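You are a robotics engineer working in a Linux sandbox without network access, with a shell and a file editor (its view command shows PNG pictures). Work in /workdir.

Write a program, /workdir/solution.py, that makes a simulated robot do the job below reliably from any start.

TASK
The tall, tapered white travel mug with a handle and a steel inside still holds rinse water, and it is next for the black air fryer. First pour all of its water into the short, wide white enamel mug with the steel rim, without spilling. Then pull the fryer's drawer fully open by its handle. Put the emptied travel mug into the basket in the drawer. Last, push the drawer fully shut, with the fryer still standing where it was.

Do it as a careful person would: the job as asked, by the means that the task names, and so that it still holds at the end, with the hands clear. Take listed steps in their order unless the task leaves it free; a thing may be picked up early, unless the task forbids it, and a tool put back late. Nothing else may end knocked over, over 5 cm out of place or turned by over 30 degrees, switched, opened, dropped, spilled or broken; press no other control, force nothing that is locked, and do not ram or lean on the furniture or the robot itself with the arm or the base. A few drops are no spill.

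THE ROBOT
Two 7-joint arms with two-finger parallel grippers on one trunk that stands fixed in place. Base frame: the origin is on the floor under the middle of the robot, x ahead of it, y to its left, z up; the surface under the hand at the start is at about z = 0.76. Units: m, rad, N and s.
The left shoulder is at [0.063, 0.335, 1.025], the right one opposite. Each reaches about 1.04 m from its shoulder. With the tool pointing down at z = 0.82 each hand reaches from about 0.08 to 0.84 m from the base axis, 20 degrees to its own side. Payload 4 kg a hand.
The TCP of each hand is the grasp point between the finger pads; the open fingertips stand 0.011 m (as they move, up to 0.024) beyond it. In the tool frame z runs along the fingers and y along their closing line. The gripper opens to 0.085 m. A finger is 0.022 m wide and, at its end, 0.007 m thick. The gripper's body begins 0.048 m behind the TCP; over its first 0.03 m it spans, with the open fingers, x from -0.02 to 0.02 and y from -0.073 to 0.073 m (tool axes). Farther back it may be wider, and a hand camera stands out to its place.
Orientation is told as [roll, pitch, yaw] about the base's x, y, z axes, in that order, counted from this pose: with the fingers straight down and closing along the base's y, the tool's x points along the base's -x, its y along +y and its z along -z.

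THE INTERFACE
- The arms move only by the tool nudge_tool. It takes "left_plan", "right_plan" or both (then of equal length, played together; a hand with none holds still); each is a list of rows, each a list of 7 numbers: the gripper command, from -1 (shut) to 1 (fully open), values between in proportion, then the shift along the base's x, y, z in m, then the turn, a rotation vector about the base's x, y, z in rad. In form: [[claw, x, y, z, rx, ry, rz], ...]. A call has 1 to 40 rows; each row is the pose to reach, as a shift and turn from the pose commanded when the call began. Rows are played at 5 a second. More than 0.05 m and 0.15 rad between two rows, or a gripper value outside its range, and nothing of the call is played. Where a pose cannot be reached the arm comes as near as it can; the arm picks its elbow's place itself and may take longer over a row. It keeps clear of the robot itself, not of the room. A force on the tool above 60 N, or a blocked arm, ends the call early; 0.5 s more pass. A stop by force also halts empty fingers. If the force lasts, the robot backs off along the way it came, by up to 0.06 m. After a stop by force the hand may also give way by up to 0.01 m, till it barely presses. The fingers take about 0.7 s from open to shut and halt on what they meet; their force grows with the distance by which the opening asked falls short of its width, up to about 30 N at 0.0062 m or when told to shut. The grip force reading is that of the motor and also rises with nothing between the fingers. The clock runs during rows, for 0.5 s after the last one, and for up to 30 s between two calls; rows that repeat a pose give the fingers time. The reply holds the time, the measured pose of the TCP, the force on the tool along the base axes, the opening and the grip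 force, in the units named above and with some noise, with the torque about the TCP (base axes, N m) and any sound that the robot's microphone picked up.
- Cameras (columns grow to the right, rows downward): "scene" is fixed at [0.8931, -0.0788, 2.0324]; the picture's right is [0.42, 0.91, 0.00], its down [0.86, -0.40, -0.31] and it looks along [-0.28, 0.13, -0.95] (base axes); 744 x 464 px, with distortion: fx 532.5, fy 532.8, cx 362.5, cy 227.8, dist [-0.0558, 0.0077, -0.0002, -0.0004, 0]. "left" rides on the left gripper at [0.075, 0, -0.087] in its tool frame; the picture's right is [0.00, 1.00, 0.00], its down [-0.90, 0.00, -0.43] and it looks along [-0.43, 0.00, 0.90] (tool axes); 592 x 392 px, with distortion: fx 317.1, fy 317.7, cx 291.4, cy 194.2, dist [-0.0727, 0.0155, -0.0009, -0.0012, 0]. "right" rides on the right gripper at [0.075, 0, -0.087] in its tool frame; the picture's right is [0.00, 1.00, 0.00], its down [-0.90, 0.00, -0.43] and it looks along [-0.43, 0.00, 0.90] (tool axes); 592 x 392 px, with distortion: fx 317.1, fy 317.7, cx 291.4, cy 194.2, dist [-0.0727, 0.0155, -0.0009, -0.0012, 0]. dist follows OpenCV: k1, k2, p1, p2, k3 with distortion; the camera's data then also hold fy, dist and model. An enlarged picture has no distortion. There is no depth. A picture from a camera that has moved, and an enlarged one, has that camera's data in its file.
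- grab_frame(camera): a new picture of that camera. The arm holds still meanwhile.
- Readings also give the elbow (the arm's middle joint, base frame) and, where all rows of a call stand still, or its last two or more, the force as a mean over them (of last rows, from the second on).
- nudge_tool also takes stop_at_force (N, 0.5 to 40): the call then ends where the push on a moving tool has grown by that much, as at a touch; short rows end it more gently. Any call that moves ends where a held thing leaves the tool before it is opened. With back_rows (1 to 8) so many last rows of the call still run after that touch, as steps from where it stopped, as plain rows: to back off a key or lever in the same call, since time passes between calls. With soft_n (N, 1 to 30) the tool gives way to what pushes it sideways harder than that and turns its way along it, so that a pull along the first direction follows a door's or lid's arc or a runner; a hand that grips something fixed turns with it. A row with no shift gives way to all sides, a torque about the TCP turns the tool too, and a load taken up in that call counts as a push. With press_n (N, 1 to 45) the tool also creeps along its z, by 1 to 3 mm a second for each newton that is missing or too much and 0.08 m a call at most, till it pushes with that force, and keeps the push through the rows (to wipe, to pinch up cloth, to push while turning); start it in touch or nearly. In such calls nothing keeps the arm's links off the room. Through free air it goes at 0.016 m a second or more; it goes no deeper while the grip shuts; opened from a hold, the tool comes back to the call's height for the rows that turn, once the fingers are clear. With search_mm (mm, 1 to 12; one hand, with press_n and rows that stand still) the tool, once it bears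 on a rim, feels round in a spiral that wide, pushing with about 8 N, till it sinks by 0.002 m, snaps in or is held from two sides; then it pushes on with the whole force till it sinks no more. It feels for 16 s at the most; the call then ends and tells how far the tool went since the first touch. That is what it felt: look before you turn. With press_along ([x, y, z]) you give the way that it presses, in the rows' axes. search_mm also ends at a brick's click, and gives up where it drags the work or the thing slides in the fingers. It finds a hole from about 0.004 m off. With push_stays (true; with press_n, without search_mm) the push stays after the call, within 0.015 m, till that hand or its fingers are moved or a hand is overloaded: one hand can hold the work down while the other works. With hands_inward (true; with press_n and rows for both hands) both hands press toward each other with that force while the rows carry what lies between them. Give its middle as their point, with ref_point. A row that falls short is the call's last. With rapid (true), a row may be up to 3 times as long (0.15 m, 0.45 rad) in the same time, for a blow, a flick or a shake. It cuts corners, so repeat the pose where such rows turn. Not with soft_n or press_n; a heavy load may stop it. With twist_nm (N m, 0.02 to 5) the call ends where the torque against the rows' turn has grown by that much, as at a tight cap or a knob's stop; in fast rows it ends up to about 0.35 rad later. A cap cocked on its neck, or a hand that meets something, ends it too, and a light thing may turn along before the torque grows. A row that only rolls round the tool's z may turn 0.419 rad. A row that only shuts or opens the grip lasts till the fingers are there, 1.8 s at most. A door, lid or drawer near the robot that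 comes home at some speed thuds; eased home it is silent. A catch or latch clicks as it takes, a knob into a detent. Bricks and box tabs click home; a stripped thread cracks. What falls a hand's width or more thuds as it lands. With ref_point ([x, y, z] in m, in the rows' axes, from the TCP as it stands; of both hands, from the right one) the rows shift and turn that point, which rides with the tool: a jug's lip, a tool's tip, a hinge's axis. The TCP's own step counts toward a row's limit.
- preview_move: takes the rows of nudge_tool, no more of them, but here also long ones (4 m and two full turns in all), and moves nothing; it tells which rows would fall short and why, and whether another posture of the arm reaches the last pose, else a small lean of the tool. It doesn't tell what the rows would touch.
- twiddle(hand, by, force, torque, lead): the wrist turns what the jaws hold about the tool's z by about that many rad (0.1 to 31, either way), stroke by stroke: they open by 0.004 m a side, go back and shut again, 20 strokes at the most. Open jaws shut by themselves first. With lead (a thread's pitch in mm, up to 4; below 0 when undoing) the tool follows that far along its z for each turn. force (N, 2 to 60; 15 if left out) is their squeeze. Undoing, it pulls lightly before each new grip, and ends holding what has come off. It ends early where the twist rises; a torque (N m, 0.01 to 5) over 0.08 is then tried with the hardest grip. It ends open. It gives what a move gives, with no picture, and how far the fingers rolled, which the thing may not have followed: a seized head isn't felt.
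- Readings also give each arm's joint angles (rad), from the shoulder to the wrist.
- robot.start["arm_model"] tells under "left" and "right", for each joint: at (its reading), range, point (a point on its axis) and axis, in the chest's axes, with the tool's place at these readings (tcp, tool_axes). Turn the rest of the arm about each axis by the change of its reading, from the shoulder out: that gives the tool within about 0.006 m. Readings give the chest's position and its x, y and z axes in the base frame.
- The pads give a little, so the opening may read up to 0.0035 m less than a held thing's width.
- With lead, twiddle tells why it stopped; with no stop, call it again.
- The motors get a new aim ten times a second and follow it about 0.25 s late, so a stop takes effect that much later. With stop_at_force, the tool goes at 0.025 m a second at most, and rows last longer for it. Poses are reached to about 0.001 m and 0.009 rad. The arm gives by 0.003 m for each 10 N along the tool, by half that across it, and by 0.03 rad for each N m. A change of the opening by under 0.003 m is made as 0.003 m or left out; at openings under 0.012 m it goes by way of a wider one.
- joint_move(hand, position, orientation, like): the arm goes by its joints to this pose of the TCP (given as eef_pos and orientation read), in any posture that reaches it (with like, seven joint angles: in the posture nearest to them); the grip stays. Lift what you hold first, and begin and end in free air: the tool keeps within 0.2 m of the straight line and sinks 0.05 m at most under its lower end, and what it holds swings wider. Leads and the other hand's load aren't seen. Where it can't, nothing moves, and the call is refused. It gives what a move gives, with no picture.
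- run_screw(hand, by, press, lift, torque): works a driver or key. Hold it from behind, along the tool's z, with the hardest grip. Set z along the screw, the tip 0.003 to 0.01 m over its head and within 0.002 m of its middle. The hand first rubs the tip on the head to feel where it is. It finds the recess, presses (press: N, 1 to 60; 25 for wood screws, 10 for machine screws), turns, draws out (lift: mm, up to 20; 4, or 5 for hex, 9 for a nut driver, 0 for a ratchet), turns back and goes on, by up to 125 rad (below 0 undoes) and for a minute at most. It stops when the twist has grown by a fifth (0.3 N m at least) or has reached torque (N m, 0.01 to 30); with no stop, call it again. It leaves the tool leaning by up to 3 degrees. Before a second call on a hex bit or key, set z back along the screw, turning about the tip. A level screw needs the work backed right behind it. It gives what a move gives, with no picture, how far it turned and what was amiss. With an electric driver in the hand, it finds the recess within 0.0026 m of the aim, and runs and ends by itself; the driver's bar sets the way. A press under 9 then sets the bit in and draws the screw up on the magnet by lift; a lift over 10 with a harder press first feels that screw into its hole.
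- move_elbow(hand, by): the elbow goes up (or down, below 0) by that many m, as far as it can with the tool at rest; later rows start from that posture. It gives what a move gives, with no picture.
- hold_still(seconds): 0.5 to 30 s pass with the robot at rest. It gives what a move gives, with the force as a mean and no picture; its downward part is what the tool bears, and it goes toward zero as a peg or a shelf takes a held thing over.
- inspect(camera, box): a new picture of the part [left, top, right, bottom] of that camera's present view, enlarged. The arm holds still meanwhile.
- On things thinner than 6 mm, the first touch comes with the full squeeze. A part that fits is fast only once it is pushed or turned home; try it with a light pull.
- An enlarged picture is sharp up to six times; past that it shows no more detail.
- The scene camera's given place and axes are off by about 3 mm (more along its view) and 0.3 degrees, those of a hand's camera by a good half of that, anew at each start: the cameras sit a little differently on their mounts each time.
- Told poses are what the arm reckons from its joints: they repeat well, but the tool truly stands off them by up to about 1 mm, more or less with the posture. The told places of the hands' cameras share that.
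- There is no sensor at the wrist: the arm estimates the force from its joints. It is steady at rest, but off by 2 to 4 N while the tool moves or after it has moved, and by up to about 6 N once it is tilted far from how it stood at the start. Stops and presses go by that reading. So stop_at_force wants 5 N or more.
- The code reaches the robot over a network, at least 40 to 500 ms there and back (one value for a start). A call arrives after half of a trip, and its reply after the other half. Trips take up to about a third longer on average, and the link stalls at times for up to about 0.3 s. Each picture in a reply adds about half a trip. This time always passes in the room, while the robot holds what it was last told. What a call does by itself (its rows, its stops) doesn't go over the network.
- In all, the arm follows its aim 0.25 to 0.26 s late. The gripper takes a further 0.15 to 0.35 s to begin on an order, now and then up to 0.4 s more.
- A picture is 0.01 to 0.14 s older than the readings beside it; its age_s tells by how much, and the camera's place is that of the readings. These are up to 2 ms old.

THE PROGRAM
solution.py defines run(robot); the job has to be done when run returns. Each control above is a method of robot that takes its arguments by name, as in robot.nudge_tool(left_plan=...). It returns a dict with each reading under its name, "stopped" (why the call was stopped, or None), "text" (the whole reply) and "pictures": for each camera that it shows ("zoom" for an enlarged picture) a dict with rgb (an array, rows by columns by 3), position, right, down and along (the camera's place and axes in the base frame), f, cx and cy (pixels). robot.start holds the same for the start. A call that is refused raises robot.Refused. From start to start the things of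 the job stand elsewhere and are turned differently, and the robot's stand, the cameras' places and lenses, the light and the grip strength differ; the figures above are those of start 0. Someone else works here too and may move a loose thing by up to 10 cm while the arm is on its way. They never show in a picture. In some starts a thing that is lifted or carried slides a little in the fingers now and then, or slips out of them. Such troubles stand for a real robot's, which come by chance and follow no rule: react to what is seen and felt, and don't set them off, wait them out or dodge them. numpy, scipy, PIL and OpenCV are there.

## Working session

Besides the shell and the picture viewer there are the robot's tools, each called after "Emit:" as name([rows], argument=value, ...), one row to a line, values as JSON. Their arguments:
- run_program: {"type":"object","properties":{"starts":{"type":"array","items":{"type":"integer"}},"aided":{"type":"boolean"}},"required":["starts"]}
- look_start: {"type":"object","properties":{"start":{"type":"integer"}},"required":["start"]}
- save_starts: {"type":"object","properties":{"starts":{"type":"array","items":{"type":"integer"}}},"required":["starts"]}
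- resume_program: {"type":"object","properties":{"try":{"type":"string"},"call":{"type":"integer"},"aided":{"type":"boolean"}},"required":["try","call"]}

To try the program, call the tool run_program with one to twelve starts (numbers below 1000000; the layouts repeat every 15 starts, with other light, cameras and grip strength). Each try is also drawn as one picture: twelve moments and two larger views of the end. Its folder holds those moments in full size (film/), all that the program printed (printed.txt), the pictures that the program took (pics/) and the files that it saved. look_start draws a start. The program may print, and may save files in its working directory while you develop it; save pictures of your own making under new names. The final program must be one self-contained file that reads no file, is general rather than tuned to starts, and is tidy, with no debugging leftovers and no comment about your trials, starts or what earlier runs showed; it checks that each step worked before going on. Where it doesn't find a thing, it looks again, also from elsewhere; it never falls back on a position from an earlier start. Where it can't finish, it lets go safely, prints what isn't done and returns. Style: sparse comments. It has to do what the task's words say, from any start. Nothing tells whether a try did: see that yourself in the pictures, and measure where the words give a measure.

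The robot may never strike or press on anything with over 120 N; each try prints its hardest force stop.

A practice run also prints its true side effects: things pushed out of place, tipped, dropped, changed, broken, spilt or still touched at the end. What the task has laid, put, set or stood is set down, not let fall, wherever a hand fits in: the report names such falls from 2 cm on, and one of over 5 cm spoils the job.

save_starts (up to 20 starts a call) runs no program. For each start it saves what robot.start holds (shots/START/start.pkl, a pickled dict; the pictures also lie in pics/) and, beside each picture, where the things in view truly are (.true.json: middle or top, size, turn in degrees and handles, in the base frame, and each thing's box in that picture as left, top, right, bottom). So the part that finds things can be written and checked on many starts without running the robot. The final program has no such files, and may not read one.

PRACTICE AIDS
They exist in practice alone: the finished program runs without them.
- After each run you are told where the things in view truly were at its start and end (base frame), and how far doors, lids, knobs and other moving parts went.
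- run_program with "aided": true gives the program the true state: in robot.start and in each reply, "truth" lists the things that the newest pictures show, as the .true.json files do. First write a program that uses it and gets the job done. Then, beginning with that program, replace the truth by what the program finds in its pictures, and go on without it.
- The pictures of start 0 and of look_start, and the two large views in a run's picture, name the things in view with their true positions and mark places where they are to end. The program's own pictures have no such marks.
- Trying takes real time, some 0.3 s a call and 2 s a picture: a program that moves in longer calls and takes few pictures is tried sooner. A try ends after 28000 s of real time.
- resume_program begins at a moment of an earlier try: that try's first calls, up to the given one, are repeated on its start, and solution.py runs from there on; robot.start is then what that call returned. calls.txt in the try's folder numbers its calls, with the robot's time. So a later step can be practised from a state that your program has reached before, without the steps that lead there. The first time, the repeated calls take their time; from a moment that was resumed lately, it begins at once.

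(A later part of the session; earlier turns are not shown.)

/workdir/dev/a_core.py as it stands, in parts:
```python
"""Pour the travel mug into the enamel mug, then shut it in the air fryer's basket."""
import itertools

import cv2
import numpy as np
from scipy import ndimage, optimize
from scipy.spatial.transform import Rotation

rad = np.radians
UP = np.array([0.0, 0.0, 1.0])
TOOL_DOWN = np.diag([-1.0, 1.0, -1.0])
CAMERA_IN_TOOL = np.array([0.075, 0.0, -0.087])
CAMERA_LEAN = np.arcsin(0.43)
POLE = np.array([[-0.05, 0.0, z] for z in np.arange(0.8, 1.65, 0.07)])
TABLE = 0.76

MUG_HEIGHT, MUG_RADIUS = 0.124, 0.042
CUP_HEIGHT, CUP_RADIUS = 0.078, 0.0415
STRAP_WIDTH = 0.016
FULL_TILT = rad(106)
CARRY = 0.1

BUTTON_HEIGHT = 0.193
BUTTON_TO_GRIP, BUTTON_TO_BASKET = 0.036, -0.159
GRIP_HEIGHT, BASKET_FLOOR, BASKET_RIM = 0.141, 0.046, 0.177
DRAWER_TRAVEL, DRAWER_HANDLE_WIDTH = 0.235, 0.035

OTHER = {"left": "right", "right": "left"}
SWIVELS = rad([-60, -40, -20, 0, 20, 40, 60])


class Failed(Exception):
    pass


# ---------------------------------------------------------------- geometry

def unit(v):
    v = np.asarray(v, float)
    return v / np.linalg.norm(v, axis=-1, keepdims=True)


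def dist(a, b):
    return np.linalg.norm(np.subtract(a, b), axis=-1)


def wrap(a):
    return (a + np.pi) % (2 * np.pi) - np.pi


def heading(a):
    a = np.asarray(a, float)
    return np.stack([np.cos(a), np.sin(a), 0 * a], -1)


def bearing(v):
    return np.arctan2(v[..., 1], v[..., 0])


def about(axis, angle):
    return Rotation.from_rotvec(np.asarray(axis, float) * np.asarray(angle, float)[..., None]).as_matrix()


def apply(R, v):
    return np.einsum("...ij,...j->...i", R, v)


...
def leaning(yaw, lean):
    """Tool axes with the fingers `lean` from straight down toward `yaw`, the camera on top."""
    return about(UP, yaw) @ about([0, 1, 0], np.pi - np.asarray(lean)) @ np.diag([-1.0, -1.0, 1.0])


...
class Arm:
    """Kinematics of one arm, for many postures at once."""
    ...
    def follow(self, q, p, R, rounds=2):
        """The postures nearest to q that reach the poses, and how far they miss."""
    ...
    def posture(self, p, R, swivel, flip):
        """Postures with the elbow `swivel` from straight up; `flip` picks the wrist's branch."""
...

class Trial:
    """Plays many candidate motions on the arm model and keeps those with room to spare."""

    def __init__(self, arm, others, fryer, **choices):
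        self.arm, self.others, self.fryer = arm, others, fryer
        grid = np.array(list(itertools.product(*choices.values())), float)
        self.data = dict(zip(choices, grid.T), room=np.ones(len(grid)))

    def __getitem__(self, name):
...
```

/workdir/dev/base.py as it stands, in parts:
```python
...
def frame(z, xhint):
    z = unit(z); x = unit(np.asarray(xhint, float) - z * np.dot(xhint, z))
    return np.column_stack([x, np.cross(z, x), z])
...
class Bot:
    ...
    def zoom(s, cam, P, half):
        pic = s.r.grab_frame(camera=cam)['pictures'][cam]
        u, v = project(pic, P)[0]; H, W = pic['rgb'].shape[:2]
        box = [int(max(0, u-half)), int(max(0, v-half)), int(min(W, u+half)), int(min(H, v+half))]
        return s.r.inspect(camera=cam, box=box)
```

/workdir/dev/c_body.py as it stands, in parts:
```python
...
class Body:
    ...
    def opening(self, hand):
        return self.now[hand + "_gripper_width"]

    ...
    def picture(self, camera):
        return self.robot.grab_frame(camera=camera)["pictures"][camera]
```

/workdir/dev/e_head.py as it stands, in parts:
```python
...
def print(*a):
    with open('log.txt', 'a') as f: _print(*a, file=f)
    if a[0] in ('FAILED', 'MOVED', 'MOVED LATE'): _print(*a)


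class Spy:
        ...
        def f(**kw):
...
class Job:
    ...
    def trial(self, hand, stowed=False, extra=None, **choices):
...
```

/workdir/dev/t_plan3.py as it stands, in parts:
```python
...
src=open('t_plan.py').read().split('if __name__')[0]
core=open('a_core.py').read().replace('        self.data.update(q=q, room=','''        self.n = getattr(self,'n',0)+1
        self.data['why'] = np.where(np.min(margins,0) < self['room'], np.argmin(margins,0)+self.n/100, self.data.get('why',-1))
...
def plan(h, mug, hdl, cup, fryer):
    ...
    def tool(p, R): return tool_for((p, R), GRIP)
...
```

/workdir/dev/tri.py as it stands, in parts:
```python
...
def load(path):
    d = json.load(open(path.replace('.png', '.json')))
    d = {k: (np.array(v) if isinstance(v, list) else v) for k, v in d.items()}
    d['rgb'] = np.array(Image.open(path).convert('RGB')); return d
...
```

View /tmp/b.png

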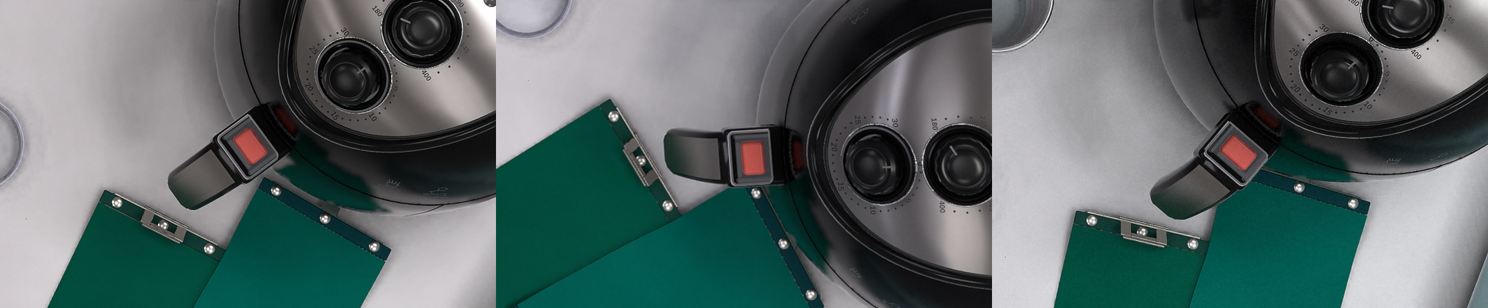

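```bash
cd /workdir/dev; cp a_core.py old_core.py; cp c_body.py old_body.py; python3 - <<'E'
s=open('old_core.py').read()
geo=s[s.index('# ---------------------------------------------------------------- geometry'):s.index('class Trial:')]
head='''"""Pour the travel mug into the enamel mug, then shut it in the air fryer's basket."""
import itertools

import cv2
import numpy as np
from scipy import ndimage, signal
from scipy.spatial.transform import Rotation

rad = np.radians
UP = np.array([0.0, 0.0, 1.0])
OTHER = {"left": "right", "right": "left"}
TOOL_DOWN = np.diag([-1.0, 1.0, -1.0])
CAMERA_IN_TOOL = np.array([0.075, 0.0, -0.087])
CAMERA_LEAN = np.arcsin(0.43)
POLE = np.array([[-0.05, 0.0, z] for z in np.arange(0.8, 1.65, 0.07)])
SWIVELS = rad([-60, -40, -20, 0, 20, 40, 60])
TABLE = 0.76

# "Mug" is the travel mug and "cup" the enamel one; each is placed by the middle of its rim.
MUG_HEIGHT, MUG_RADIUS, CUP_HEIGHT = 0.124, 0.042, 0.078
HOVER, CARRY = 0.13, 0.1
FULL_TILT = rad(106)

# The fryer is placed by its red button; lengths count outward along the drawer, heights from the table.
BUTTON_HEIGHT, GRIP_HEIGHT, BASKET_FLOOR, BASKET_RIM = 0.193, 0.141, 0.046, 0.177
BUTTON_TO_GRIP, BUTTON_TO_BASKET, DRAWER_TRAVEL = 0.036, -0.159, 0.235


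class Failed(Exception):
    pass


'''
tail='''def clearance(arm, q, others, fryer):
    """Room to spare in each posture: 1 is ample, below 0 is too little."""
    body = arm.body(q)
    beside = dist(body[:, 3:, :2], fryer[:2]) - 0.19
    return np.min([
        (np.minimum(q - arm.range[:, 0], arm.range[:, 1] - q).min(1) - 0.05) / 0.25,
        (dist(body[:, :, None], others).min((1, 2)) - 0.15) / 0.06,
        (dist(body[:, 7:, None], arm.column).min((1, 2)) - 0.15) / 0.06,
        (body[:, :9, 2].min(1) - TABLE - 0.14) / 0.04,
        np.maximum(beside, body[:, 3:, 2] - TABLE - 0.38).min(1) / 0.02,
    ], 0)


class Trial:
    """Plays many candidate motions on the arm model and keeps those with room to spare."""

    def __init__(self, arm, others, fryer, **known):
        self.arm, self.others, self.fryer = arm, np.vstack([POLE, others]), fryer
        self.data = {k: np.array([v], float) for k, v in dict(known, room=1, cost=0).items()}

    def __getitem__(self, name):
        return self.data[name]

    def __setitem__(self, name, value):
        self.data[name] = value

    def keep(self, which):
        self.data = {k: v[which] for k, v in self.data.items()}
        if not len(self["room"]):
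            raise Failed("the arm has no room for the motion")

    def branch(self, **choices):
        grid = np.array(list(itertools.product(*choices.values())), float)
        n = len(self["room"])
        self.keep(np.repeat(np.arange(n), len(grid)))
        self.data.update(zip(choices, np.tile(grid, (n, 1)).T))

    def begin(self, motion, step, swivels=SWIVELS):
        self.branch(swivel=swivels, flip=[0, 1])
        self["first"] = self["q"] = self.arm.posture(*motion(self, step), self["swivel"], self["flip"])
        self["cost"] = self["cost"] + 0.1 * np.abs(self["swivel"])
        self.go(motion, [step])

    def go(self, motion, steps):
        for step in steps:
            q, miss = self.arm.follow(self["q"], *motion(self, step))
            self["room"] = np.min([
                self["room"], clearance(self.arm, q, self.others, self.fryer), (q[:, 3] - 0.3) / 0.3,
                (0.004 - miss) / 0.003, (0.7 - np.abs(q - self["q"]).max(1)) / 0.35], 0)
            self["q"] = q
            self.keep(self["room"] > 0)

    def ranked(self, count=1):
        score = self["room"] - self["cost"]
        return [dict({k: v[i] for k, v in self.data.items()}, score=score[i]) for i in np.argsort(-score)[:count]]


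# ---------------------------------------------------------------- motions
# Each gives the tool's pose for one plan or a whole trial. The mug's x axis points away from its handle.

# The pads reach into the handle's loop, so that its top is clamped behind them.
HOOK = np.array([-0.057, 0.0, -0.037]), leaning(0.0, rad(10))


def tool_for(place, R):
    return place + apply(R, HOOK[0]), R @ HOOK[1]


def mug_in(tool):
    R = tool[1] @ HOOK[1].T
    return tool[0] - R @ HOOK[0], R


def lifting(plan, rise):
    return tool_for(plan["place"] + rise * UP, about(UP, plan["yaw"]))


def carrying(plan, u):
    way = plan["goal"] - plan["start"]
    place = plan["start"] + way * [u, u, min(1, 4 * u)]
    return tool_for(place, about(UP, plan["yaw"] + u * plan["spin"]))


def lowering(plan, drop):
    return tool_for(plan["goal"] - drop * UP, about(UP, plan["yaw"] + plan["spin"]))


def tipping(plan, u):
    """Tilts the mug with the rim's point `lip` just over the cup's opening."""
    yaw, tilt = plan["yaw"] + plan["spin"] + u * plan["drift"], u * FULL_TILT
    way = heading(yaw + plan["lip"])
    R = about(np.cross(UP, way), tilt + 0 * yaw) @ about(UP, yaw)
    over = np.interp(tilt, rad([0, 15, 30, 45, 60, 75, 90]), [0.146, 0.127, 0.088, 0.054, 0.037, 0.027, 0.021])
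    return tool_for(plan["cup"] - 0.011 * way + over * UP - MUG_RADIUS * apply(R, heading(plan["lip"])), R)


def pulling(plan, u):
    """From 0 to 1 the drawer comes out; below 0 the hand backs off its handle."""
    R = leaning(bearing(-plan["out"]), plan["lean"])
    return plan["grip"] + max(u, 0) * DRAWER_TRAVEL * plan["out"] + min(u, 0) * R[..., 2], R


def steps(count, first=0.0, last=1.0):
    return np.linspace(first, last, count + 1)[1:]


def try_taking(trial):
    trial.begin(lifting, HOVER)
    trial.go(lifting, [0.06, 0.0, 0.05, CARRY])
    trial["start"] = trial["place"] + CARRY * UP
    return trial


def try_carrying(trial, yaw):
    trial["spin"] = wrap(yaw - trial["yaw"])
    trial.branch(turns=[-1, 0, 1])
    trial["spin"] = trial["spin"] + 2 * np.pi * trial["turns"]
    trial["cost"] = trial["cost"] + 0.04 * np.abs(trial["spin"])
    trial.keep(np.abs(trial["spin"]) < 4.3)
    trial.go(carrying, steps(18))
    return trial


def try_pouring(trial, cup):
    trial.branch(aim=rad(np.arange(0, 360, 20)))
    trial["cup"] = np.tile(cup, (len(trial["aim"]), 1))
    trial["goal"] = cup - 0.053 * heading(trial["aim"]) + 0.146 * UP
    try_carrying(trial, trial["aim"])
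    trial.branch(lip=rad([-60, -30, 0, 30, 60]), drift=rad([-40, 0, 40]))
    trial["cost"] = trial["cost"] + 0.15 * np.abs(trial["lip"]) + 0.1 * np.abs(trial["drift"])
    trial.go(tipping, np.linspace(0, 1, 13))
    return trial


def try_loading(trial, basket):
    trial.branch(aim=bearing(basket - trial.arm.shoulder) + rad([-60, -30, 0, 30, 60]))
    trial["goal"] = basket + 0.016 * heading(trial["aim"]) + (BASKET_RIM - BASKET_FLOOR + 0.035) * UP
    try_carrying(trial, trial["aim"])
    trial.go(lowering, steps(3, 0, BASKET_RIM - BASKET_FLOOR + 0.035))
    return trial
'''
open('a_core.py','w').write(head+geo+tail)
E
cat > t_plan4.py <<'E'
import sys, time, pickle, json
exec(open('a_core.py').read())
def truth(i):
    t = {x['name']: x for x in json.load(open(f'/workdir/shots/{i}/pics/000_scene.true.json'))['things']}
    a, b = t['travel mug'], t['enamel mug']
    ya, yb = np.radians([a['yaw'], b['yaw']])
    mug = np.array(a['centre']) - 0.0175*heading(ya); mug[2] = 0.884
    cup = np.array(b['centre']) - 0.0145*heading(yb); cup[2] = 0.838
    return mug, ya, cup, yb, np.array(t['air fryer drawer']['handles'][0])
s = pickle.load(open('../shots/0/start.pkl', 'rb'))
A = {h: Arm(s['arm_model'][h], np.array(s['chest position'])) for h in ('left', 'right')}
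np.set_printoptions(precision=2, suppress=True)
def stowed(h): o = A[OTHER[h]]; return np.vstack([o.column, o.shoulder + np.outer([0.1, 0.2, 0.3, 0.4], [0.2, 0.5*np.sign(o.shoulder[1]), 0.84])])
out = heading(rad(-113.4))
if __name__ == '__main__':
  rng = np.random.default_rng(1)
  for i in range(15):
    mug0, ya, cup0, yb, hd = truth(i); fryer = hd - 0.195*out
    t = Trial(A['right'], stowed('right'), fryer, grip=hd, out=out); t.branch(lean=rad([50, 55, 60])); t.begin(pulling, -0.12); t.go(pulling, [-0.06, 0, .25, .5, .75, 1]); dp = t.ranked()[0]
    pts = np.vstack([A['right'].column, A['right'].body(dp['q'][None])[0]])
    basket = fryer + 0.235*out; basket[2] = TABLE + BASKET_FLOOR + MUG_HEIGHT
    line = []
    for k in range(7):
        while True:
            mug, cup = mug0.copy(), cup0.copy()
            if k: (mug if k % 2 else cup)[:] += rng.uniform(0.05, 0.1)*heading(rng.uniform(0, 7))
            if dist(mug[:2], cup[:2]) > 0.12 and min(mug[0], cup[0]) > hd[0] - 0.53: break
        best = [0, 0]
        for j, h in enumerate(OTHER):
            try: best[j] = try_pouring(try_taking(Trial(A[h], stowed(h), fryer, place=mug, yaw=ya + np.pi)), cup).ranked()[0]['room']
            except Failed: pass
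        try:
            t = Trial(A['left'], pts, fryer, place=mug); t.branch(yaw=rad(np.arange(0, 360, 30))); try_loading(try_taking(t), basket)
            n = len(set(t['yaw'][t['room'] > 0.2])); r = t['room'].max()
        except Failed: n = r = 0
        line.append('%.1f/%.1f L%d:%.1f' % (*best, n, r))
    print(i, 'dr %.1f' % dp['room'], ' | '.join(line))
E
time python3 t_plan4.py
```

```text
0 dr 0.3 0.4/0.8 L0:0.0 | 0.4/0.8 L0:0.0 | 0.4/0.8 L0:0.0 | 0.0/0.8 L0:0.0 | 0.4/0.8 L0:0.0 | 0.1/0.8 L0:0.0 | 0.1/0.8 L0:0.0
1 dr 0.3 0.8/0.8 L0:0.0 | 0.8/0.8 L0:0.0 | 0.8/0.8 L0:0.0 | 0.8/0.8 L0:0.0 | 0.8/0.8 L0:0.0 | 0.8/0.8 L0:0.0 | 0.8/0.8 L0:0.0
2 dr 0.3 0.8/0.6 L0:0.0 | 0.8/0.0 L0:0.0 | 0.8/0.7 L0:0.0 | 0.8/0.2 L0:0.0 | 0.6/0.4 L0:0.0 | 0.8/0.0 L0:0.0 | 0.8/0.8 L0:0.0
3 dr 0.3 0.6/0.8 L0:0.0 | 0.5/0.8 L0:0.0 | 0.5/0.7 L0:0.0 | 0.7/0.8 L0:0.0 | 0.8/0.7 L0:0.0 | 0.7/0.8 L0:0.0 | 0.8/0.8 L0:0.0
4 dr 0.3 0.8/0.8 L0:0.0 | 0.8/0.8 L0:0.0 | 0.8/0.8 L0:0.0 | 0.8/0.8 L0:0.0 | 0.8/0.8 L0:0.0 | 0.8/0.8 L0:0.0 | 0.8/0.8 L0:0.0
5 dr 0.3 0.0/0.8 L0:0.0 | 0.0/0.8 L0:0.0 | 0.0/0.8 L0:0.0 | 0.0/0.8 L0:0.0 | 0.0/0.8 L0:0.0 | 0.0/0.8 L0:0.0 | 0.0/0.8 L0:0.0
6 dr 0.3 0.2/0.6 L0:0.0 | 0.2/0.0 L0:0.0 | 0.6/0.8 L0:0.0 | 0.2/0.0 L0:0.0 | 0.8/0.8 L0:0.0 | 0.2/0.6 L0:0.0 | 0.7/0.8 L0:0.0
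7 dr 0.3 0.0/0.6 L11:0.4 | 0.0/0.8 L9:0.4 | 0.0/0.4 L11:0.4 | 0.0/0.8 L8:0.4 | 0.0/0.8 L11:0.4 | 0.0/0.7 L12:0.4 | 0.0/0.5 L11:0.4
8 dr 0.3 0.4/0.4 L0:0.0 | 0.4/0.1 L0:0.0 | 0.8/0.4 L0:0.0 | 0.4/0.0 L0:0.0 | 0.6/0.4 L0:0.0 | 0.4/0.5 L0:0.0 | 0.8/0.4 L0:0.0
9 dr 0.3 0.8/0.8 L0:0.0 | 0.8/0.8 L0:0.0 | 0.6/0.8 L0:0.0 | 0.8/0.5 L0:0.0 | 0.8/0.8 L0:0.0 | 0.8/0.8 L0:0.0 | 0.8/0.8 L0:0.0
10 dr 0.3 0.8/0.8 L0:0.0 | 0.8/0.8 L0:0.0 | 0.4/0.7 L0:0.0 | 0.8/0.8 L0:0.0 | 0.7/0.8 L0:0.0 | 0.8/0.0 L0:0.0 | 0.5/0.7 L0:0.0
11 dr 0.3 0.8/0.0 L0:0.0 | 0.8/0.0 L0:0.0 | 0.8/0.0 L0:0.0 | 0.8/0.4 L0:0.0 | 0.8/0.0 L0:0.0 | 0.8/0.0 L0:0.0 | 0.8/0.0 L0:0.0
12 dr 0.3 0.8/0.8 L11:0.4 | 0.8/0.8 L12:0.4 | 0.4/0.8 L11:0.4 | 0.8/0.8 L10:0.4 | 0.4/0.8 L11:0.4 | 0.8/0.8 L12:0.4 | 0.6/0.8 L11:0.4
13 dr 0.3 0.0/0.4 L0:0.0 | 0.0/0.4 L0:0.0 | 0.0/0.8 L0:0.0 | 0.0/0.4 L0:0.0 | 0.0/0.4 L0:0.0 | 0.0/0.5 L0:0.0 | 0.0/0.5 L0:0.0
14 dr 0.3 0.4/0.6 L0:0.0 | 0.4/0.3 L0:0.0 | 0.4/0.6 L0:0.0 | 0.4/0.8 L0:0.0 | 0.8/0.6 L0:0.0 | 0.4/0.0 L0:0.0 | 0.0/0.6 L0:0.0
real	1m14.432s
user	1m12.998s
sys	0m1.497s
```

```bash
cd /workdir/dev; python3 - <<'E'
s=open('a_core.py').read()
a=s.index('def lifting'); b=s.index('def tipping')
s=s[:a]+'''def holding(place, yaw, tilt=0.0):
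    """The mug is tilted back toward its handle about its middle."""
    R = about(UP, yaw) @ about([0, -1, 0], tilt)
    return tool_for(place + MUG_HEIGHT / 2 * (R[..., 2] - UP), R)


def lifting(plan, rise):
    return holding(plan["place"] + rise * UP, plan["yaw"])


def carrying(plan, u):
    place = plan["start"] + (plan["goal"] - plan["start"]) * [u, u, min(1, 3 * u)]
    return holding(place, plan["yaw"] + u * plan["spin"], min(1, 3 * u) * plan["tilt"])


def lowering(plan, u):
    place = plan["goal"] + u * (plan["end"] - plan["goal"])
    return holding(place, plan["yaw"] + plan["spin"], max(0, 1 - 1.1 * u) * plan["tilt"])


'''+s[b:]
s=s.replace('''def try_carrying(trial, yaw):
    trial["spin"] = wrap(yaw - trial["yaw"])
    trial.branch(turns=[-1, 0, 1])
    trial["spin"] = trial["spin"] + 2 * np.pi * trial["turns"]
''','''def try_carrying(trial, tilt=0.0):
    trial.branch(turns=[-1, 0, 1], tilt=[tilt])
    trial["spin"] = wrap(trial["aim"] - trial["yaw"]) + 2 * np.pi * trial["turns"]
''').replace('try_carrying(trial, trial["aim"])\n    trial.branch(lip','try_carrying(trial)\n    trial.branch(lip')
a=s.index('def try_loading')
s=s[:a]+'''def try_loading(trial, basket):
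    trial.branch(aim=bearing(basket - trial.arm.shoulder) + rad([-20, 0, 20]))
    trial["end"] = basket + 0.013 * heading(trial["aim"]) + MUG_HEIGHT * UP
    trial["goal"] = trial["end"] + (BASKET_RIM - BASKET_FLOOR + 0.035) * UP
    try_carrying(trial, rad(20))
    trial.go(lowering, steps(5))
    return trial
'''
s=s.replace("fryer[:2]) - 0.19","fryer[:2]) - 0.18").replace("- 0.38).min(1) / 0.02","- 0.38).min(1) / 0.015").replace("(q[:, 3] - 0.3) / 0.3","(q[:, 3] - 0.2) / 0.3")
open('a_core.py','w').write(s)
s=open('t_plan4.py').read().replace("TABLE + BASKET_FLOOR + MUG_HEIGHT","TABLE + BASKET_FLOOR").replace("for j, h in enumerate(OTHER):","for j, h in enumerate(OTHER if len(sys.argv) > 1 else []):")
open('t_plan4.py','w').write(s)
E
time python3 t_plan4.py | sed 's,0.0/0.0 ,,g'
```

```text
0 dr 1.0 L12:1.0 | L12:1.0 | L12:1.0 | L9:1.0 | L12:1.0 | L10:1.0 | L12:1.0
1 dr 1.0 L12:1.0 | L10:1.0 | L12:1.0 | L10:1.0 | L12:1.0 | L9:1.0 | L12:1.0
2 dr 1.0 L9:1.0 | L9:1.0 | L9:1.0 | L12:1.0 | L9:1.0 | L11:1.0 | L9:1.0
3 dr 1.0 L12:1.0 | L12:1.0 | L12:1.0 | L10:1.0 | L12:1.0 | L10:1.0 | L12:1.0
4 dr 1.0 L12:0.8 | L10:0.8 | L12:0.8 | L11:0.8 | L12:0.8 | L12:0.8 | L12:0.8
5 dr 1.0 L12:1.0 | L12:1.0 | L12:1.0 | L11:1.0 | L12:1.0 | L11:1.0 | L12:1.0
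6 dr 1.0 L11:1.0 | L12:1.0 | L11:1.0 | L10:1.0 | L11:1.0 | L12:1.0 | L11:1.0
7 dr 1.0 L10:1.0 | L9:0.9 | L10:1.0 | L8:0.8 | L10:1.0 | L11:1.0 | L10:1.0
8 dr 1.0 L12:1.0 | L9:1.0 | L12:1.0 | L12:1.0 | L12:1.0 | L11:1.0 | L12:1.0
9 dr 1.0 L8:1.0 | L11:1.0 | L8:1.0 | L5:1.0 | L8:1.0 | L10:1.0 | L8:1.0
10 dr 1.0 L11:1.0 | L12:1.0 | L11:1.0 | L8:1.0 | L11:1.0 | L9:1.0 | L11:1.0
11 dr 1.0 L8:0.8 | L8:0.8 | L8:0.8 | L10:0.8 | L8:0.8 | L11:0.8 | L8:0.8
12 dr 1.0 L10:1.0 | L12:1.0 | L10:1.0 | L10:1.0 | L10:1.0 | L12:1.0 | L10:1.0
13 dr 1.0 L10:1.0 | L10:1.0 | L10:1.0 | L10:1.0 | L10:1.0 | L7:0.8 | L10:1.0
14 dr 1.0 L9:1.0 | L9:1.0 | L9:1.0 | L11:1.0 | L9:1.0 | L7:0.7 | L9:1.0
real	0m17.731s
user	0m17.420s
sys	0m0.502s
```

```bash
cd /workdir/dev; cat > b_see.py <<'E'


# ---------------------------------------------------------------- seeing

RIM_RADIUS = 0.0403
# The middle line of the mug's handle (from the axis, from the rim) and half its width.
STRAP = np.array([[0.046, -0.015], [0.06, -0.014], [0.07, -0.018], [0.076, -0.029], [0.077, -0.042], [0.071, -0.062]])
STRAP_HALF_WIDTH = 0.008
# The fryer's two dials: outward from the button, height over the table.
DIALS, DIAL_RADIUS, DIAL_SLOPE = [(-0.069, 0.28), (-0.12, 0.3)], 0.021, rad(22)


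class View:
    """One picture, read at places in the base frame."""

    def __init__(self, picture):
        self.rgb = picture["rgb"].astype(np.float32)
        self.grey = np.log(self.rgb.mean(2) + 15)
        self.eye = np.array(picture["position"])
        self.axes = np.array([picture["right"], picture["down"], picture["along"]])
        self.focal = np.array([picture["f"], picture.get("fy", picture["f"])])
        self.middle = np.array([picture["cx"], picture["cy"]])
        self.lens = np.array(picture.get("dist", np.zeros(5)), float)

    def pixels(self, places):
        local = (places - self.eye) @ self.axes.T
        xy = local[..., :2] / np.maximum(local[..., 2:], 1e-3)
        r2, (k1, k2, p1, p2) = (xy ** 2).sum(-1, keepdims=True), self.lens[:4]
        bent = xy * (1 + k1 * r2 + k2 * r2 ** 2 + 2 * (xy @ [p2, p1])[..., None]) + r2 * [p2, p1]
        return self.middle + self.focal * bent

    def read(self, places, blur, image=None):
        """The picture at the places, smoothed over `blur` metres; NaN outside it."""
        image = self.grey if image is None else image
        away = np.median(dist(places, self.eye))
        image = cv2.GaussianBlur(image, (0, 0), max(0.5, blur * self.focal[0] / away))
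        return ndimage.map_coordinates(image, np.moveaxis(self.pixels(places), -1, 0)[::-1], order=1, cval=np.nan)

    def box(self, place, half):
        """The part of the picture round a place, or None if that is out of view."""
        middle, size = self.pixels(place), np.array(self.grey.shape[::-1])
        if (middle < 0).any() or (middle > size).any():
            return None
        span = half * self.focal[0] / ((place - self.eye) @ self.axes[2])
        return np.clip([middle - span, middle + span], 0, size).astype(int).ravel().tolist()


def level_grid(low, high, step, z):
    axes = [np.arange(a, b, step) for a, b in zip(low, high)]
    return np.stack(np.meshgrid(*axes, [z], indexing="ij"), -1)[:, :, 0]


def ring_guesses(view, z):
    """Places at height z round which the picture shows a ring as wide as a mug's rim, best first."""
    grid = level_grid([0.1, -0.7], [1.0, 0.7], 0.002, z)
    dx, dy = np.gradient(view.read(grid, 0.001))
    slope = np.nan_to_num(dx + 1j * dy)
    offset = np.add.outer(np.arange(-25, 26), 1j * np.arange(-25, 26)) * 0.002
    band = np.exp(-0.5 * ((np.abs(offset) - RIM_RADIUS) / 0.0018) ** 2)
    kernel = band * np.exp(-2j * np.angle(offset)) / band.sum()
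    score = signal.fftconvolve(slope ** 2 / (np.abs(slope) ** 2 + 0.04 ** 2), kernel, "same").real
    peaks = (score == ndimage.maximum_filter(score, 21)) & (score > 0.2)
    return grid[peaks][np.argsort(-score[peaks])[:3]]


def fit_rim(view, place, R=np.eye(3), reach=0.009):
    """Fits a steel rim near `place`, square to R's z axis.

    Gives its middle in that plane, how far beyond the plane its size puts it, the share of it
    that was seen, and the brightness of its inside and of the rim itself against the outside."""
    rays = heading(np.arange(120) * np.pi / 60) @ R.T
    radius = RIM_RADIUS
    for span in (reach, 0.005, 0.003):
        radii = radius + np.arange(-span, span, 0.0002)
        slope = np.abs(np.gradient(view.read(place + rays[:, None] * radii[:, None], 0.0002), axis=1))
        ridge = ndimage.gaussian_filter1d(np.nan_to_num(slope / (slope + 0.03)), 5, axis=1, mode="constant")
        found, sharp = radii[ridge.argmax(1)], ridge.max(1) > 0.2
        if sharp.sum() < 30:
            return None
        A, r = np.column_stack([rays @ R[:, :2], np.ones(120)])[sharp], found[sharp]
        triples = np.random.default_rng(0).integers(len(r), size=(200, 3))
        fits = apply(np.linalg.pinv(A[triples]), r[triples])
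        fit = fits[np.minimum(np.abs(fits @ A.T - r), 0.0012).sum(1).argmin()]
        for _ in range(2):
            good = np.abs(A @ fit - r) < 0.0012
            fit = np.linalg.lstsq(A[good], r[good], rcond=None)[0]
        place, radius = place + R[:, :2] @ fit[:2], fit[2]
        if abs(radius / RIM_RADIUS - 1) > 0.3:
            return None
    bands = view.read(place + rays[sharp][good][:, None] * (radius + np.array([[-0.006], [0.0], [0.006]])), 0.0007)
    inside, rim, outside = np.median(np.nan_to_num(bands), 0)
    beyond = (RIM_RADIUS / radius - 1) * ((view.eye - place) @ R[:, 2])
    return dict(place=place, beyond=beyond, share=good.sum() / 120, inside=inside - outside, rim=rim - inside)


def handle_scores(view, mug, yaws):
    """How well the picture shows both side edges of the mug's handle, for each yaw of the mug."""
    line = np.column_stack([np.interp(np.linspace(0, len(STRAP) - 1, 25), range(len(STRAP)), c) for c in STRAP.T])
    sides = np.array([-1.0, 1.0])[:, None, None]
    local = line @ [[-1, 0, 0], [0, 0, 1]] + sides * [0, STRAP_HALF_WIDTH, 0]
    edges = mug + apply(about(UP, yaws)[:, None, None], local)
    sight = unit(view.eye - edges)
    across = unit(np.cross(np.gradient(edges, axis=2), sight)) * 0.0012
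    step = np.nan_to_num(view.read(edges + across, 0.0005) - view.read(edges - across, 0.0005))
    passing = edges[..., None, :] + sight[..., None, :] * np.arange(0.01, 0.14, 0.01)[:, None] - mug
    hidden = ((np.hypot(passing[..., 0], passing[..., 1]) < MUG_RADIUS) & (passing[..., 2] < 0.003)).any(-1)
    step = ndimage.uniform_filter1d(step / (np.abs(step) + 0.05) * ~hidden, 7, axis=2)
    return np.sqrt(np.abs(step).mean(2).prod(1))


def find_button(view):
    """The middle of the small red patch on black at the button's height, or None."""
    grid = level_grid([0.3, -0.7], [1.1, 0.7], 0.001, TABLE + BUTTON_HEIGHT)
    red, green, blue = np.moveaxis(view.rgb + 15, 2, 0)
    redness = np.nan_to_num(view.read(grid, 0.0005, (red - np.maximum(green, blue)) / red * (red > 80)))
    grey = view.read(grid, 0.001)
    labels, count = ndimage.label(redness > 0.3)
    best, least = None, 0.0
    for label, part in enumerate(ndimage.find_objects(labels), 1):
        patch = labels[part] == label
        if 150 < patch.sum() < 700:
            place = grid[part][patch].mean(0)
            around = view.read(place + 0.024 * heading(np.arange(40) * np.pi / 20), 0.001)
            darkness = np.percentile(np.nan_to_num(around, nan=9), 40) - np.nanpercentile(grey[::9, ::9], 80)
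            if darkness < min(least, -0.7):
                best, least = place, darkness
    return best


def fryer_axis(view, button):
    """The way out of the drawer, from the two dark dials in line with the button, and how clear they are."""
    yaws = rad(np.arange(0, 360, 0.25))
    ring = heading(np.arange(24) * np.pi / 12) @ about([0, 1, 0], DIAL_SLOPE).T
    local = np.array([[[out, 0, z - BUTTON_HEIGHT] + ring * (DIAL_RADIUS + d) for out, z in DIALS]
                      for d in (-0.002, 0.002)])
    grey = view.read(button + apply(about(UP, yaws)[:, None, None, None], local), 0.0012)
    score = np.nan_to_num(np.tanh(grey[:, 1] - grey[:, 0])).mean((1, 2))
    return heading(yaws[score.argmax()]), score.max()
E
cat > t_see.py <<'E'
exec(open('t_plan4.py').read().split("if __name__")[0]); exec(open('b_see.py').read())
from PIL import Image
import glob
def load(p):
    d = json.load(open(p.replace('.png', '.json'))); d['rgb'] = np.array(Image.open(p).convert('RGB')); return View(d)
np.set_printoptions(precision=3, suppress=True)
def show(f, true):
    return '-' if f is None else '[e%.0f b%.0f s%.2f i%.2f r%.2f]' % (1000*dist(f['place'][:2], true[:2]), 1000*f['beyond'], f['share'], f['inside'], f['rim'])
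if __name__ == '__main__':
  for i in range(15):
    mug, ya, cup, yb, hd = truth(i)
    for cam in ('left', 'right'):
        v = load(f'../shots/{i}/pics/000_{cam}.png')
        print(i, cam[0], 'M', *[show(fit_rim(v, g), mug) for g in ring_guesses(v, mug[2])], 'C', *[show(fit_rim(v, g), cup) for g in ring_guesses(v, cup[2])])
E
time python3 t_see.py
```

```text
0 l M [e2 b0 s0.87 i-0.68 r0.37] [e367 b-96 s0.65 i-0.51 r0.05] [e542 b23 s0.38 i-0.44 r0.03] C [e460 b-45 s0.86 i-0.68 r0.38] [e419 b88 s0.72 i-0.18 r0.05] -
0 r M [e4 b-0 s0.99 i-0.73 r0.33] [e443 b8 s0.88 i-0.31 r0.05] [e328 b23 s0.41 i0.77 r-0.38] C [e26 b45 s0.66 i0.14 r-0.14] [e487 b-46 s0.98 i-0.72 r0.33] [e526 b-17 s0.43 i0.77 r-0.35]
1 l M [e3 b-0 s0.88 i-0.73 r0.43] [e151 b8 s0.87 i-0.27 r0.05] [e115 b83 s0.62 i0.15 r-0.15] C [e46 b60 s0.45 i0.14 r-0.16] [e171 b-46 s0.87 i-0.73 r0.42] [e3 b-39 s0.85 i-0.26 r0.06]
1 r M [e1 b-5 s1.00 i-0.65 r0.29] [e185 b6 s0.77 i-0.26 r0.03] [e797 b99 s0.43 i1.41 r-0.71] C [e0 b-41 s0.76 i-0.25 r0.02] [e206 b-51 s0.99 i-0.63 r0.28] [e170 b57 s0.65 i-0.25 r0.11]
2 l M [e2 b-2 s0.98 i-0.53 r0.35] [e262 b13 s0.88 i-0.30 r0.06] [e228 b44 s0.56 i-0.30 r0.10] C [e290 b-47 s0.99 i-0.51 r0.33] [e2 b-34 s0.85 i-0.28 r0.06] [e36 b37 s0.60 i0.04 r-0.09]
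2 r M [e5 b-4 s0.99 i-0.63 r0.30] [e292 b46 s0.68 i-0.15 r0.06] - C [e4 b-36 s0.74 i-0.16 r-0.01] [e321 b-50 s0.99 i-0.61 r0.28] [e246 b127 s0.57 i-0.13 r-0.06]
3 l M [e1 b-0 s1.00 i-0.80 r0.36] [e382 b19 s0.87 i-0.26 r-0.12] [e410 b-5 s0.64 i1.06 r-0.58] C [e2 b-27 s0.88 i-0.25 r-0.10] [e44 b34 s0.69 i-0.11 r0.02] [e424 b-46 s1.00 i-0.79 r0.35]
3 r M [e6 b1 s1.00 i-0.71 r0.28] - - C [e442 b-45 s1.00 i-0.69 r0.28] [e326 b65 s0.65 i-0.25 r0.11] [e657 b-96 s0.29 i0.99 r-0.55]
4 l M [e1 b-7 s0.95 i-0.62 r0.49] [e120 b6 s0.88 i-0.37 r0.04] [e88 b75 s0.77 i0.16 r-0.17] C [e35 b31 s0.68 i0.19 r-0.17] [e2 b-41 s0.88 i-0.36 r0.06] [e262 b123 s0.85 i-0.03 r-0.13]
4 r M [e2 b-0 s1.00 i-0.58 r0.26] [e147 b7 s0.74 i-0.26 r0.09] [e528 b-82 s0.27 i0.83 r-0.44] C [e1 b-39 s0.72 i-0.28 r0.11] [e401 b-18 s0.46 i0.77 r-0.40] [e162 b-46 s1.00 i-0.57 r0.26]
5 l M [e3 b-5 s0.83 i-0.73 r0.49] [e507 b40 s0.50 i0.59 r-0.31] [e339 b4 s0.45 i-0.37 r0.10] C [e583 b-34 s0.42 i0.53 r-0.32] [e381 b118 s0.80 i-0.11 r-0.07] [e369 b-50 s0.83 i-0.71 r0.47]
5 r M [e1 b-8 s1.00 i-0.66 r0.33] [e360 b4 s0.85 i-0.28 r0.02] [e335 b76 s0.72 i0.12 r-0.15] C [e32 b35 s0.62 i0.16 r-0.15] [e350 b118 s0.82 i-0.08 r-0.09] [e401 b-54 s0.99 i-0.66 r0.32]
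6 l M [e5 b2 s1.00 i-0.80 r0.39] [e560 b-44 s0.48 i-1.02 r0.41] - C [e441 b-44 s1.00 i-0.79 r0.38] [e709 b4 s0.43 i0.61 r-0.32] -
6 r M [e4 b3 s1.00 i-0.85 r0.41] [e423 b13 s0.82 i-0.26 r0.03] - C [e474 b-43 s1.00 i-0.84 r0.40] [e4 b-34 s0.78 i-0.26 r0.03] [e440 b83 s0.68 i-0.18 r0.05]
7 l M [e4 b-3 s0.99 i-0.73 r0.38] - [e839 b-41 s0.42 i1.12 r-0.66] C [e247 b-49 s0.98 i-0.72 r0.36] [e478 b84 s0.78 i-0.22 r0.09] -
7 r M [e1 b-4 s0.95 i-0.52 r0.31] [e248 b9 s0.84 i-0.34 r-0.03] [e225 b86 s0.81 i0.10 r-0.10] C [e2 b-38 s0.87 i-0.31 r-0.01] [e30 b56 s0.56 i0.17 r-0.14] [e277 b-49 s0.93 i-0.53 r0.31]
8 l M [e0 b0 s0.95 i-0.65 r0.46] [e355 b9 s0.70 i-0.38 r0.09] [e317 b41 s0.43 i0.11 r-0.13] C [e55 b80 s0.57 i0.14 r-0.15] [e4 b-37 s0.72 i-0.38 r0.10] [e395 b-45 s0.95 i-0.65 r0.45]
8 r M [e2 b-1 s1.00 i-0.75 r0.33] [e382 b5 s0.68 i-0.25 r0.01] - C [e17 b67 s0.73 i0.25 r-0.14] [e422 b-47 s1.00 i-0.73 r0.34] [e503 b-15 s0.33 i0.84 r-0.33]
9 l M [e7 b13 s1.00 i-0.64 r0.36] [e345 b10 s0.81 i-0.42 r0.13] [e330 b55 s0.42 i0.18 r-0.16] C [e375 b-33 s1.00 i-0.66 r0.36] [e6 b-36 s0.82 i-0.42 r0.14] [e44 b45 s0.57 i0.18 r-0.16]
9 r M [e367 b24 s0.57 i-0.26 r0.09] [e396 b46 s0.55 i0.11 r-0.19] - C [e4 b-22 s0.58 i-0.24 r0.07] [e397 b-29 s0.63 i-0.60 r0.31] -
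10 l M [e4 b4 s1.00 i-0.69 r0.34] [e373 b2 s0.86 i-0.28 r0.07] [e350 b84 s0.78 i0.18 r-0.15] C [e404 b-42 s1.00 i-0.71 r0.34] [e29 b39 s0.73 i0.21 r-0.16] [e5 b-45 s0.85 i-0.28 r0.07]
10 r M [e4 b3 s1.00 i-0.61 r0.28] [e389 b8 s0.78 i-0.15 r-0.04] - C [e5 b91 s0.91 i-0.36 r0.19] [e428 b-43 s0.98 i-0.62 r0.28] [e288 b83 s0.49 i-0.23 r0.10]
11 l M [e4 b-13 s0.90 i-0.56 r0.41] [e244 b8 s0.88 i-0.30 r-0.12] [e219 b66 s0.69 i0.04 r-0.12] C [e267 b-56 s0.90 i-0.56 r0.36] [e29 b64 s0.64 i0.11 r-0.18] [e284 b160 s0.79 i0.00 r-0.13]
11 r M [e2 b1 s1.00 i-0.62 r0.25] [e272 b9 s0.79 i-0.08 r-0.15] [e447 b-38 s0.33 i0.62 r-0.26] C [e2 b-38 s0.78 i-0.06 r-0.16] [e296 b-44 s1.00 i-0.60 r0.25] [e609 b-22 s0.40 i0.89 r-0.50]
12 l M [e3 b2 s0.99 i-0.67 r0.31] [e151 b3 s0.88 i-0.40 r0.17] [e116 b15 s0.38 i0.03 r-0.06] C [e2 b-43 s0.87 i-0.39 r0.17] [e170 b-44 s0.98 i-0.67 r0.31] -
12 r M [e4 b1 s1.00 i-0.66 r0.29] [e180 b7 s0.74 i-0.29 r0.12] - C [e4 b-39 s0.75 i-0.28 r0.11] [e206 b-45 s1.00 i-0.64 r0.29] [e27 b77 s0.77 i0.17 r-0.17]
13 l M [e3 b-4 s1.00 i-0.80 r0.38] [e798 b-36 s0.38 i0.59 r-0.43] - C [e324 b-50 s1.00 i-0.78 r0.38] [e472 b151 s0.72 i-0.01 r-0.10] -
13 r M [e2 b-7 s1.00 i-0.78 r0.42] [e325 b4 s0.78 i-0.27 r-0.09] [e308 b84 s0.82 i0.10 r-0.12] C [e24 b73 s0.78 i0.14 r-0.18] [e442 b117 s0.78 i-0.06 r-0.08] [e358 b-52 s1.00 i-0.77 r0.41]
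14 l M [e1 b0 s1.00 i-0.77 r0.36] [e146 b3 s0.81 i-0.36 r0.10] [e97 b-60 s0.24 i0.06 r-0.11] C [e160 b-46 s1.00 i-0.76 r0.36] [e1 b-44 s0.79 i-0.37 r0.09] [e338 b115 s0.69 i-0.03 r-0.14]
14 r M [e1 b-5 s0.92 i-0.44 r0.30] [e166 b11 s0.88 i-0.28 r0.08] - C [e185 b-50 s0.85 i-0.47 r0.32] [e30 b84 s0.74 i0.11 r-0.15] [e307 b86 s0.78 i-0.19 r0.06]
real	0m5.526s
user	0m5.020s
sys	0m0.655s
```

```bash
cd /workdir/dev; python3 - <<'E'
s=open('b_see.py').read()
s=s.replace("RIM_RADIUS = 0.0403\n","MUG_RIM, CUP_RIM = 0.0403, 0.0437\n")
s=s.replace("def ring_guesses(view, z):","def ring_guesses(view, z, radius):").replace("round which the picture shows a ring as wide as a mug's rim,","round which the picture shows a ring of that radius,").replace("(np.abs(offset) - RIM_RADIUS)","(np.abs(offset) - radius)")
s=s.replace("def fit_rim(view, place, R=np.eye(3), reach=0.009):","def fit_rim(view, place, size, R=np.eye(3), reach=0.009):").replace("radius = RIM_RADIUS","radius = size").replace("radius / RIM_RADIUS","radius / size").replace("RIM_RADIUS / radius","size / radius")
open('b_see.py','w').write(s)
E
cat > t_see2.py <<'E'
exec(open('t_see.py').read().split("if __name__ == '__main__':\n  for i")[0])
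for i in range(13):
    mug, ya, cup, yb, hd = truth(i)
    d = f'../runs/012_start{i}' if i else '../runs/011_start0'
    z = sorted(glob.glob(d + '/pics/*zoom.png'))
    line = []
    for k, kind in ((0, 'M'), (4, 'M'), (1, 'C'), (3, 'C')):
        if k >= len(z): continue
        v = load(z[k]); P, r = (mug, MUG_RIM) if kind == 'M' else (cup, CUP_RIM)
        g = ring_guesses(v, P[2], r)
        f = fit_rim(v, g[0], r) if len(g) else None
        line.append(kind + show(f, P))
        if kind == 'M' and f:
            yaws = rad(np.arange(0, 360, 2.)); sc = handle_scores(v, f['place'], yaws); j = sc.argmax()
            line.append('h%.0f %.2f/%.2f' % (np.degrees(wrap(yaws[j] - ya - np.pi)), sc[j], sc[np.abs(wrap(yaws - yaws[j])) > 0.4].max()))
    print(i, *line)
for i in range(15):
    mug, ya, cup, yb, hd = truth(i); B = hd - 0.036*out; B[2] = 0.953
    line = []
    for cam in ('scene', 'left', 'right'):
        v = load(f'../shots/{i}/pics/000_{cam}.png'); b = find_button(v)
        line.append('-' if b is None else str((1000*(b - B)[:2]).round()))
        if cam == 'scene' and b is not None:
            o, sc = fryer_axis(v, b); line.append('ax %.1f %.2f' % (np.degrees(bearing(o)) + 113.4, sc))
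    if i < 13:
        v = load((f'../runs/012_start{i}' if i else '../runs/011_start0') + '/pics/007_zoom.png'); b = find_button(v)
        if b is not None: o, sc = fryer_axis(v, b); line.append('zoom %s ax %.1f %.2f' % ((1000*(b - B)[:2]).round(), np.degrees(bearing(o)) + 113.4, sc))
    print(i, *line)
E
time python3 t_see2.py
```

```text
0 M[e6 b-51 s0.99 i-0.58 r0.41] h-2 0.38/0.19 M[e0 b-8 s0.93 i-0.60 r0.48] h0 0.28/0.13 C[e6 b22 s0.97 i-0.24 r-0.48] C[e7 b4 s0.93 i-0.31 r-0.14]
1 M[e6 b-52 s1.00 i-0.52 r0.39] h-1 0.43/0.19 M[e3 b-6 s0.99 i-0.68 r0.51] h1 0.27/0.16 C[e6 b24 s1.00 i-0.13 r-0.50] C[e4 b5 s0.97 i-0.18 r-0.42]
2 M[e9 b-55 s0.99 i-0.54 r0.45] h115 0.46/0.38 M[e3 b-7 s0.92 i-0.57 r0.47] h79 0.44/0.38 C[e9 b24 s0.99 i-0.13 r-0.46] C[e5 b3 s0.93 i-0.24 r-0.29]
3 M[e2 b-47 s0.99 i-0.31 r0.32] h-14 0.26/0.20 M[e2 b-11 s0.97 i-0.71 r0.55] h-72 0.36/0.36 C[e3 b20 s1.00 i-0.24 r-0.36] C[e2 b8 s0.96 i-0.23 r-0.17]
4 M[e9 b-47 s1.00 i-0.61 r0.52] h2 0.38/0.30 M[e2 b-6 s0.91 i-0.50 r0.39] h100 0.46/0.34 C[e8 b28 s1.00 i-0.24 r-0.30] C[e2 b9 s0.97 i-0.14 r-0.38]
5 M[e7 b-28 s1.00 i-0.64 r0.49] h-1 0.39/0.23 M[e3 b-10 s0.98 i-0.67 r0.53] h1 0.38/0.13 C[e6 b17 s0.96 i-0.30 r-0.27] C[e2 b8 s0.96 i-0.32 r-0.21]
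6 M[e1 b-53 s1.00 i-0.61 r0.55] h-1 0.44/0.26 C[e2 b27 s0.98 i-0.19 r-0.31]
7 M[e7 b-49 s0.92 i-0.59 r0.44] h-1 0.36/0.23 M[e3 b-8 s1.00 i-0.56 r0.48] h-65 0.42/0.32 C[e6 b20 s0.98 i-0.30 r-0.31] C[e2 b8 s0.86 i-0.15 r-0.24]
8 M[e6 b-49 s1.00 i-0.56 r0.47] h0 0.54/0.26 M[e1 b-5 s0.95 i-0.76 r0.62] h-48 0.40/0.37 C[e7 b24 s0.97 i-0.28 r-0.31] C[e2 b-0 s0.89 i-0.29 r-0.22]
9 M[e4 b-48 s1.00 i-0.30 r0.34] h-0 0.39/0.22 M[e1 b-6 s1.00 i-0.39 r0.35] h-0 0.32/0.24 C[e4 b27 s0.98 i-0.32 r-0.16] C[e10 b-9 s0.98 i-0.44 r0.07]
10 M[e8 b-39 s1.00 i-0.50 r0.48] h1 0.35/0.17 M[e1 b-10 s0.98 i-0.63 r0.49] h-65 0.43/0.31 C[e4 b29 s0.99 i-0.20 r-0.32] C[e3 b1 s0.87 i-0.22 r-0.18]
11 M[e9 b-51 s1.00 i0.09 r0.49] h1 0.46/0.45 M[e5 b-16 s0.92 i-0.38 r0.58] h-1 0.46/0.35 C[e9 b19 s0.95 i-0.27 r-0.29] C[e2 b13 s0.88 i0.01 r-0.40]
12 M[e6 b-35 s0.94 i-0.42 r0.41] h0 0.34/0.19 M[e3 b-7 s1.00 i-0.53 r0.48] h0 0.36/0.16 C[e7 b26 s0.92 i-0.37 r-0.02] C[e1 b6 s0.87 i-0.32 r-0.07]
0 [-2.  4.] ax 1.9 0.35 [-4.  1.] [-7. -5.] zoom [-1.  4.] ax 2.1 0.31
1 [-2.  5.] ax -3.1 0.41 [-6.  1.] [2. 1.] zoom [-1.  5.] ax -3.1 0.39
2 [-3.  6.] ax -3.4 0.39 [-10.  -3.] [-6. -2.] zoom [-2.  6.] ax -3.1 0.42
3 [4. 2.] ax 2.4 0.30 [-1. -0.] [-6. -5.] zoom [3. 3.] ax 2.4 0.31
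4 [6. 4.] ax -3.1 0.44 [ 0. -2.] [ 1. -0.] zoom [6. 4.] ax -3.4 0.37
5 [ 6. -3.] ax 2.1 0.31 [ 1. -1.] [5. 3.] zoom [ 6. -2.] ax 3.7 0.28
6 [1. 1.] ax -0.1 0.38 [-10.  -1.] - zoom [1. 1.] ax -4.3 0.15
7 [ 6. -4.] ax -2.8 0.39 [5. 3.] [ 3. -3.] zoom [ 6. -3.] ax 1.9 0.30
8 [1. 4.] ax -2.8 0.38 [-8.  0.] [-3. -1.] zoom [1. 6.] ax 2.7 0.24
9 [-1.  2.] ax -3.6 0.38 [-9.  1.] [-4. -2.] zoom [-1.  2.] ax -2.8 0.38
10 [-5. -6.] ax 1.9 0.36 [ 2. -3.] [-5.  1.] zoom [-5. -5.] ax 2.1 0.31
11 [-6. -9.] ax 1.4 0.31 [-2. -3.] [-4. -6.] zoom [-6. -7.] ax 1.7 0.27
12 [ 3. -4.] ax -0.1 0.50 [0. 2.] - zoom [ 4. -5.] ax -3.1 0.19
13 [-4. -3.] ax -2.8 0.42 [ 2. -4.] [ 7. -0.]
14 [-5.  1.] ax -3.4 0.30 [ 1. -1.] [-7. -5.]
real	0m20.023s
user	0m17.867s
sys	0m2.277s
```

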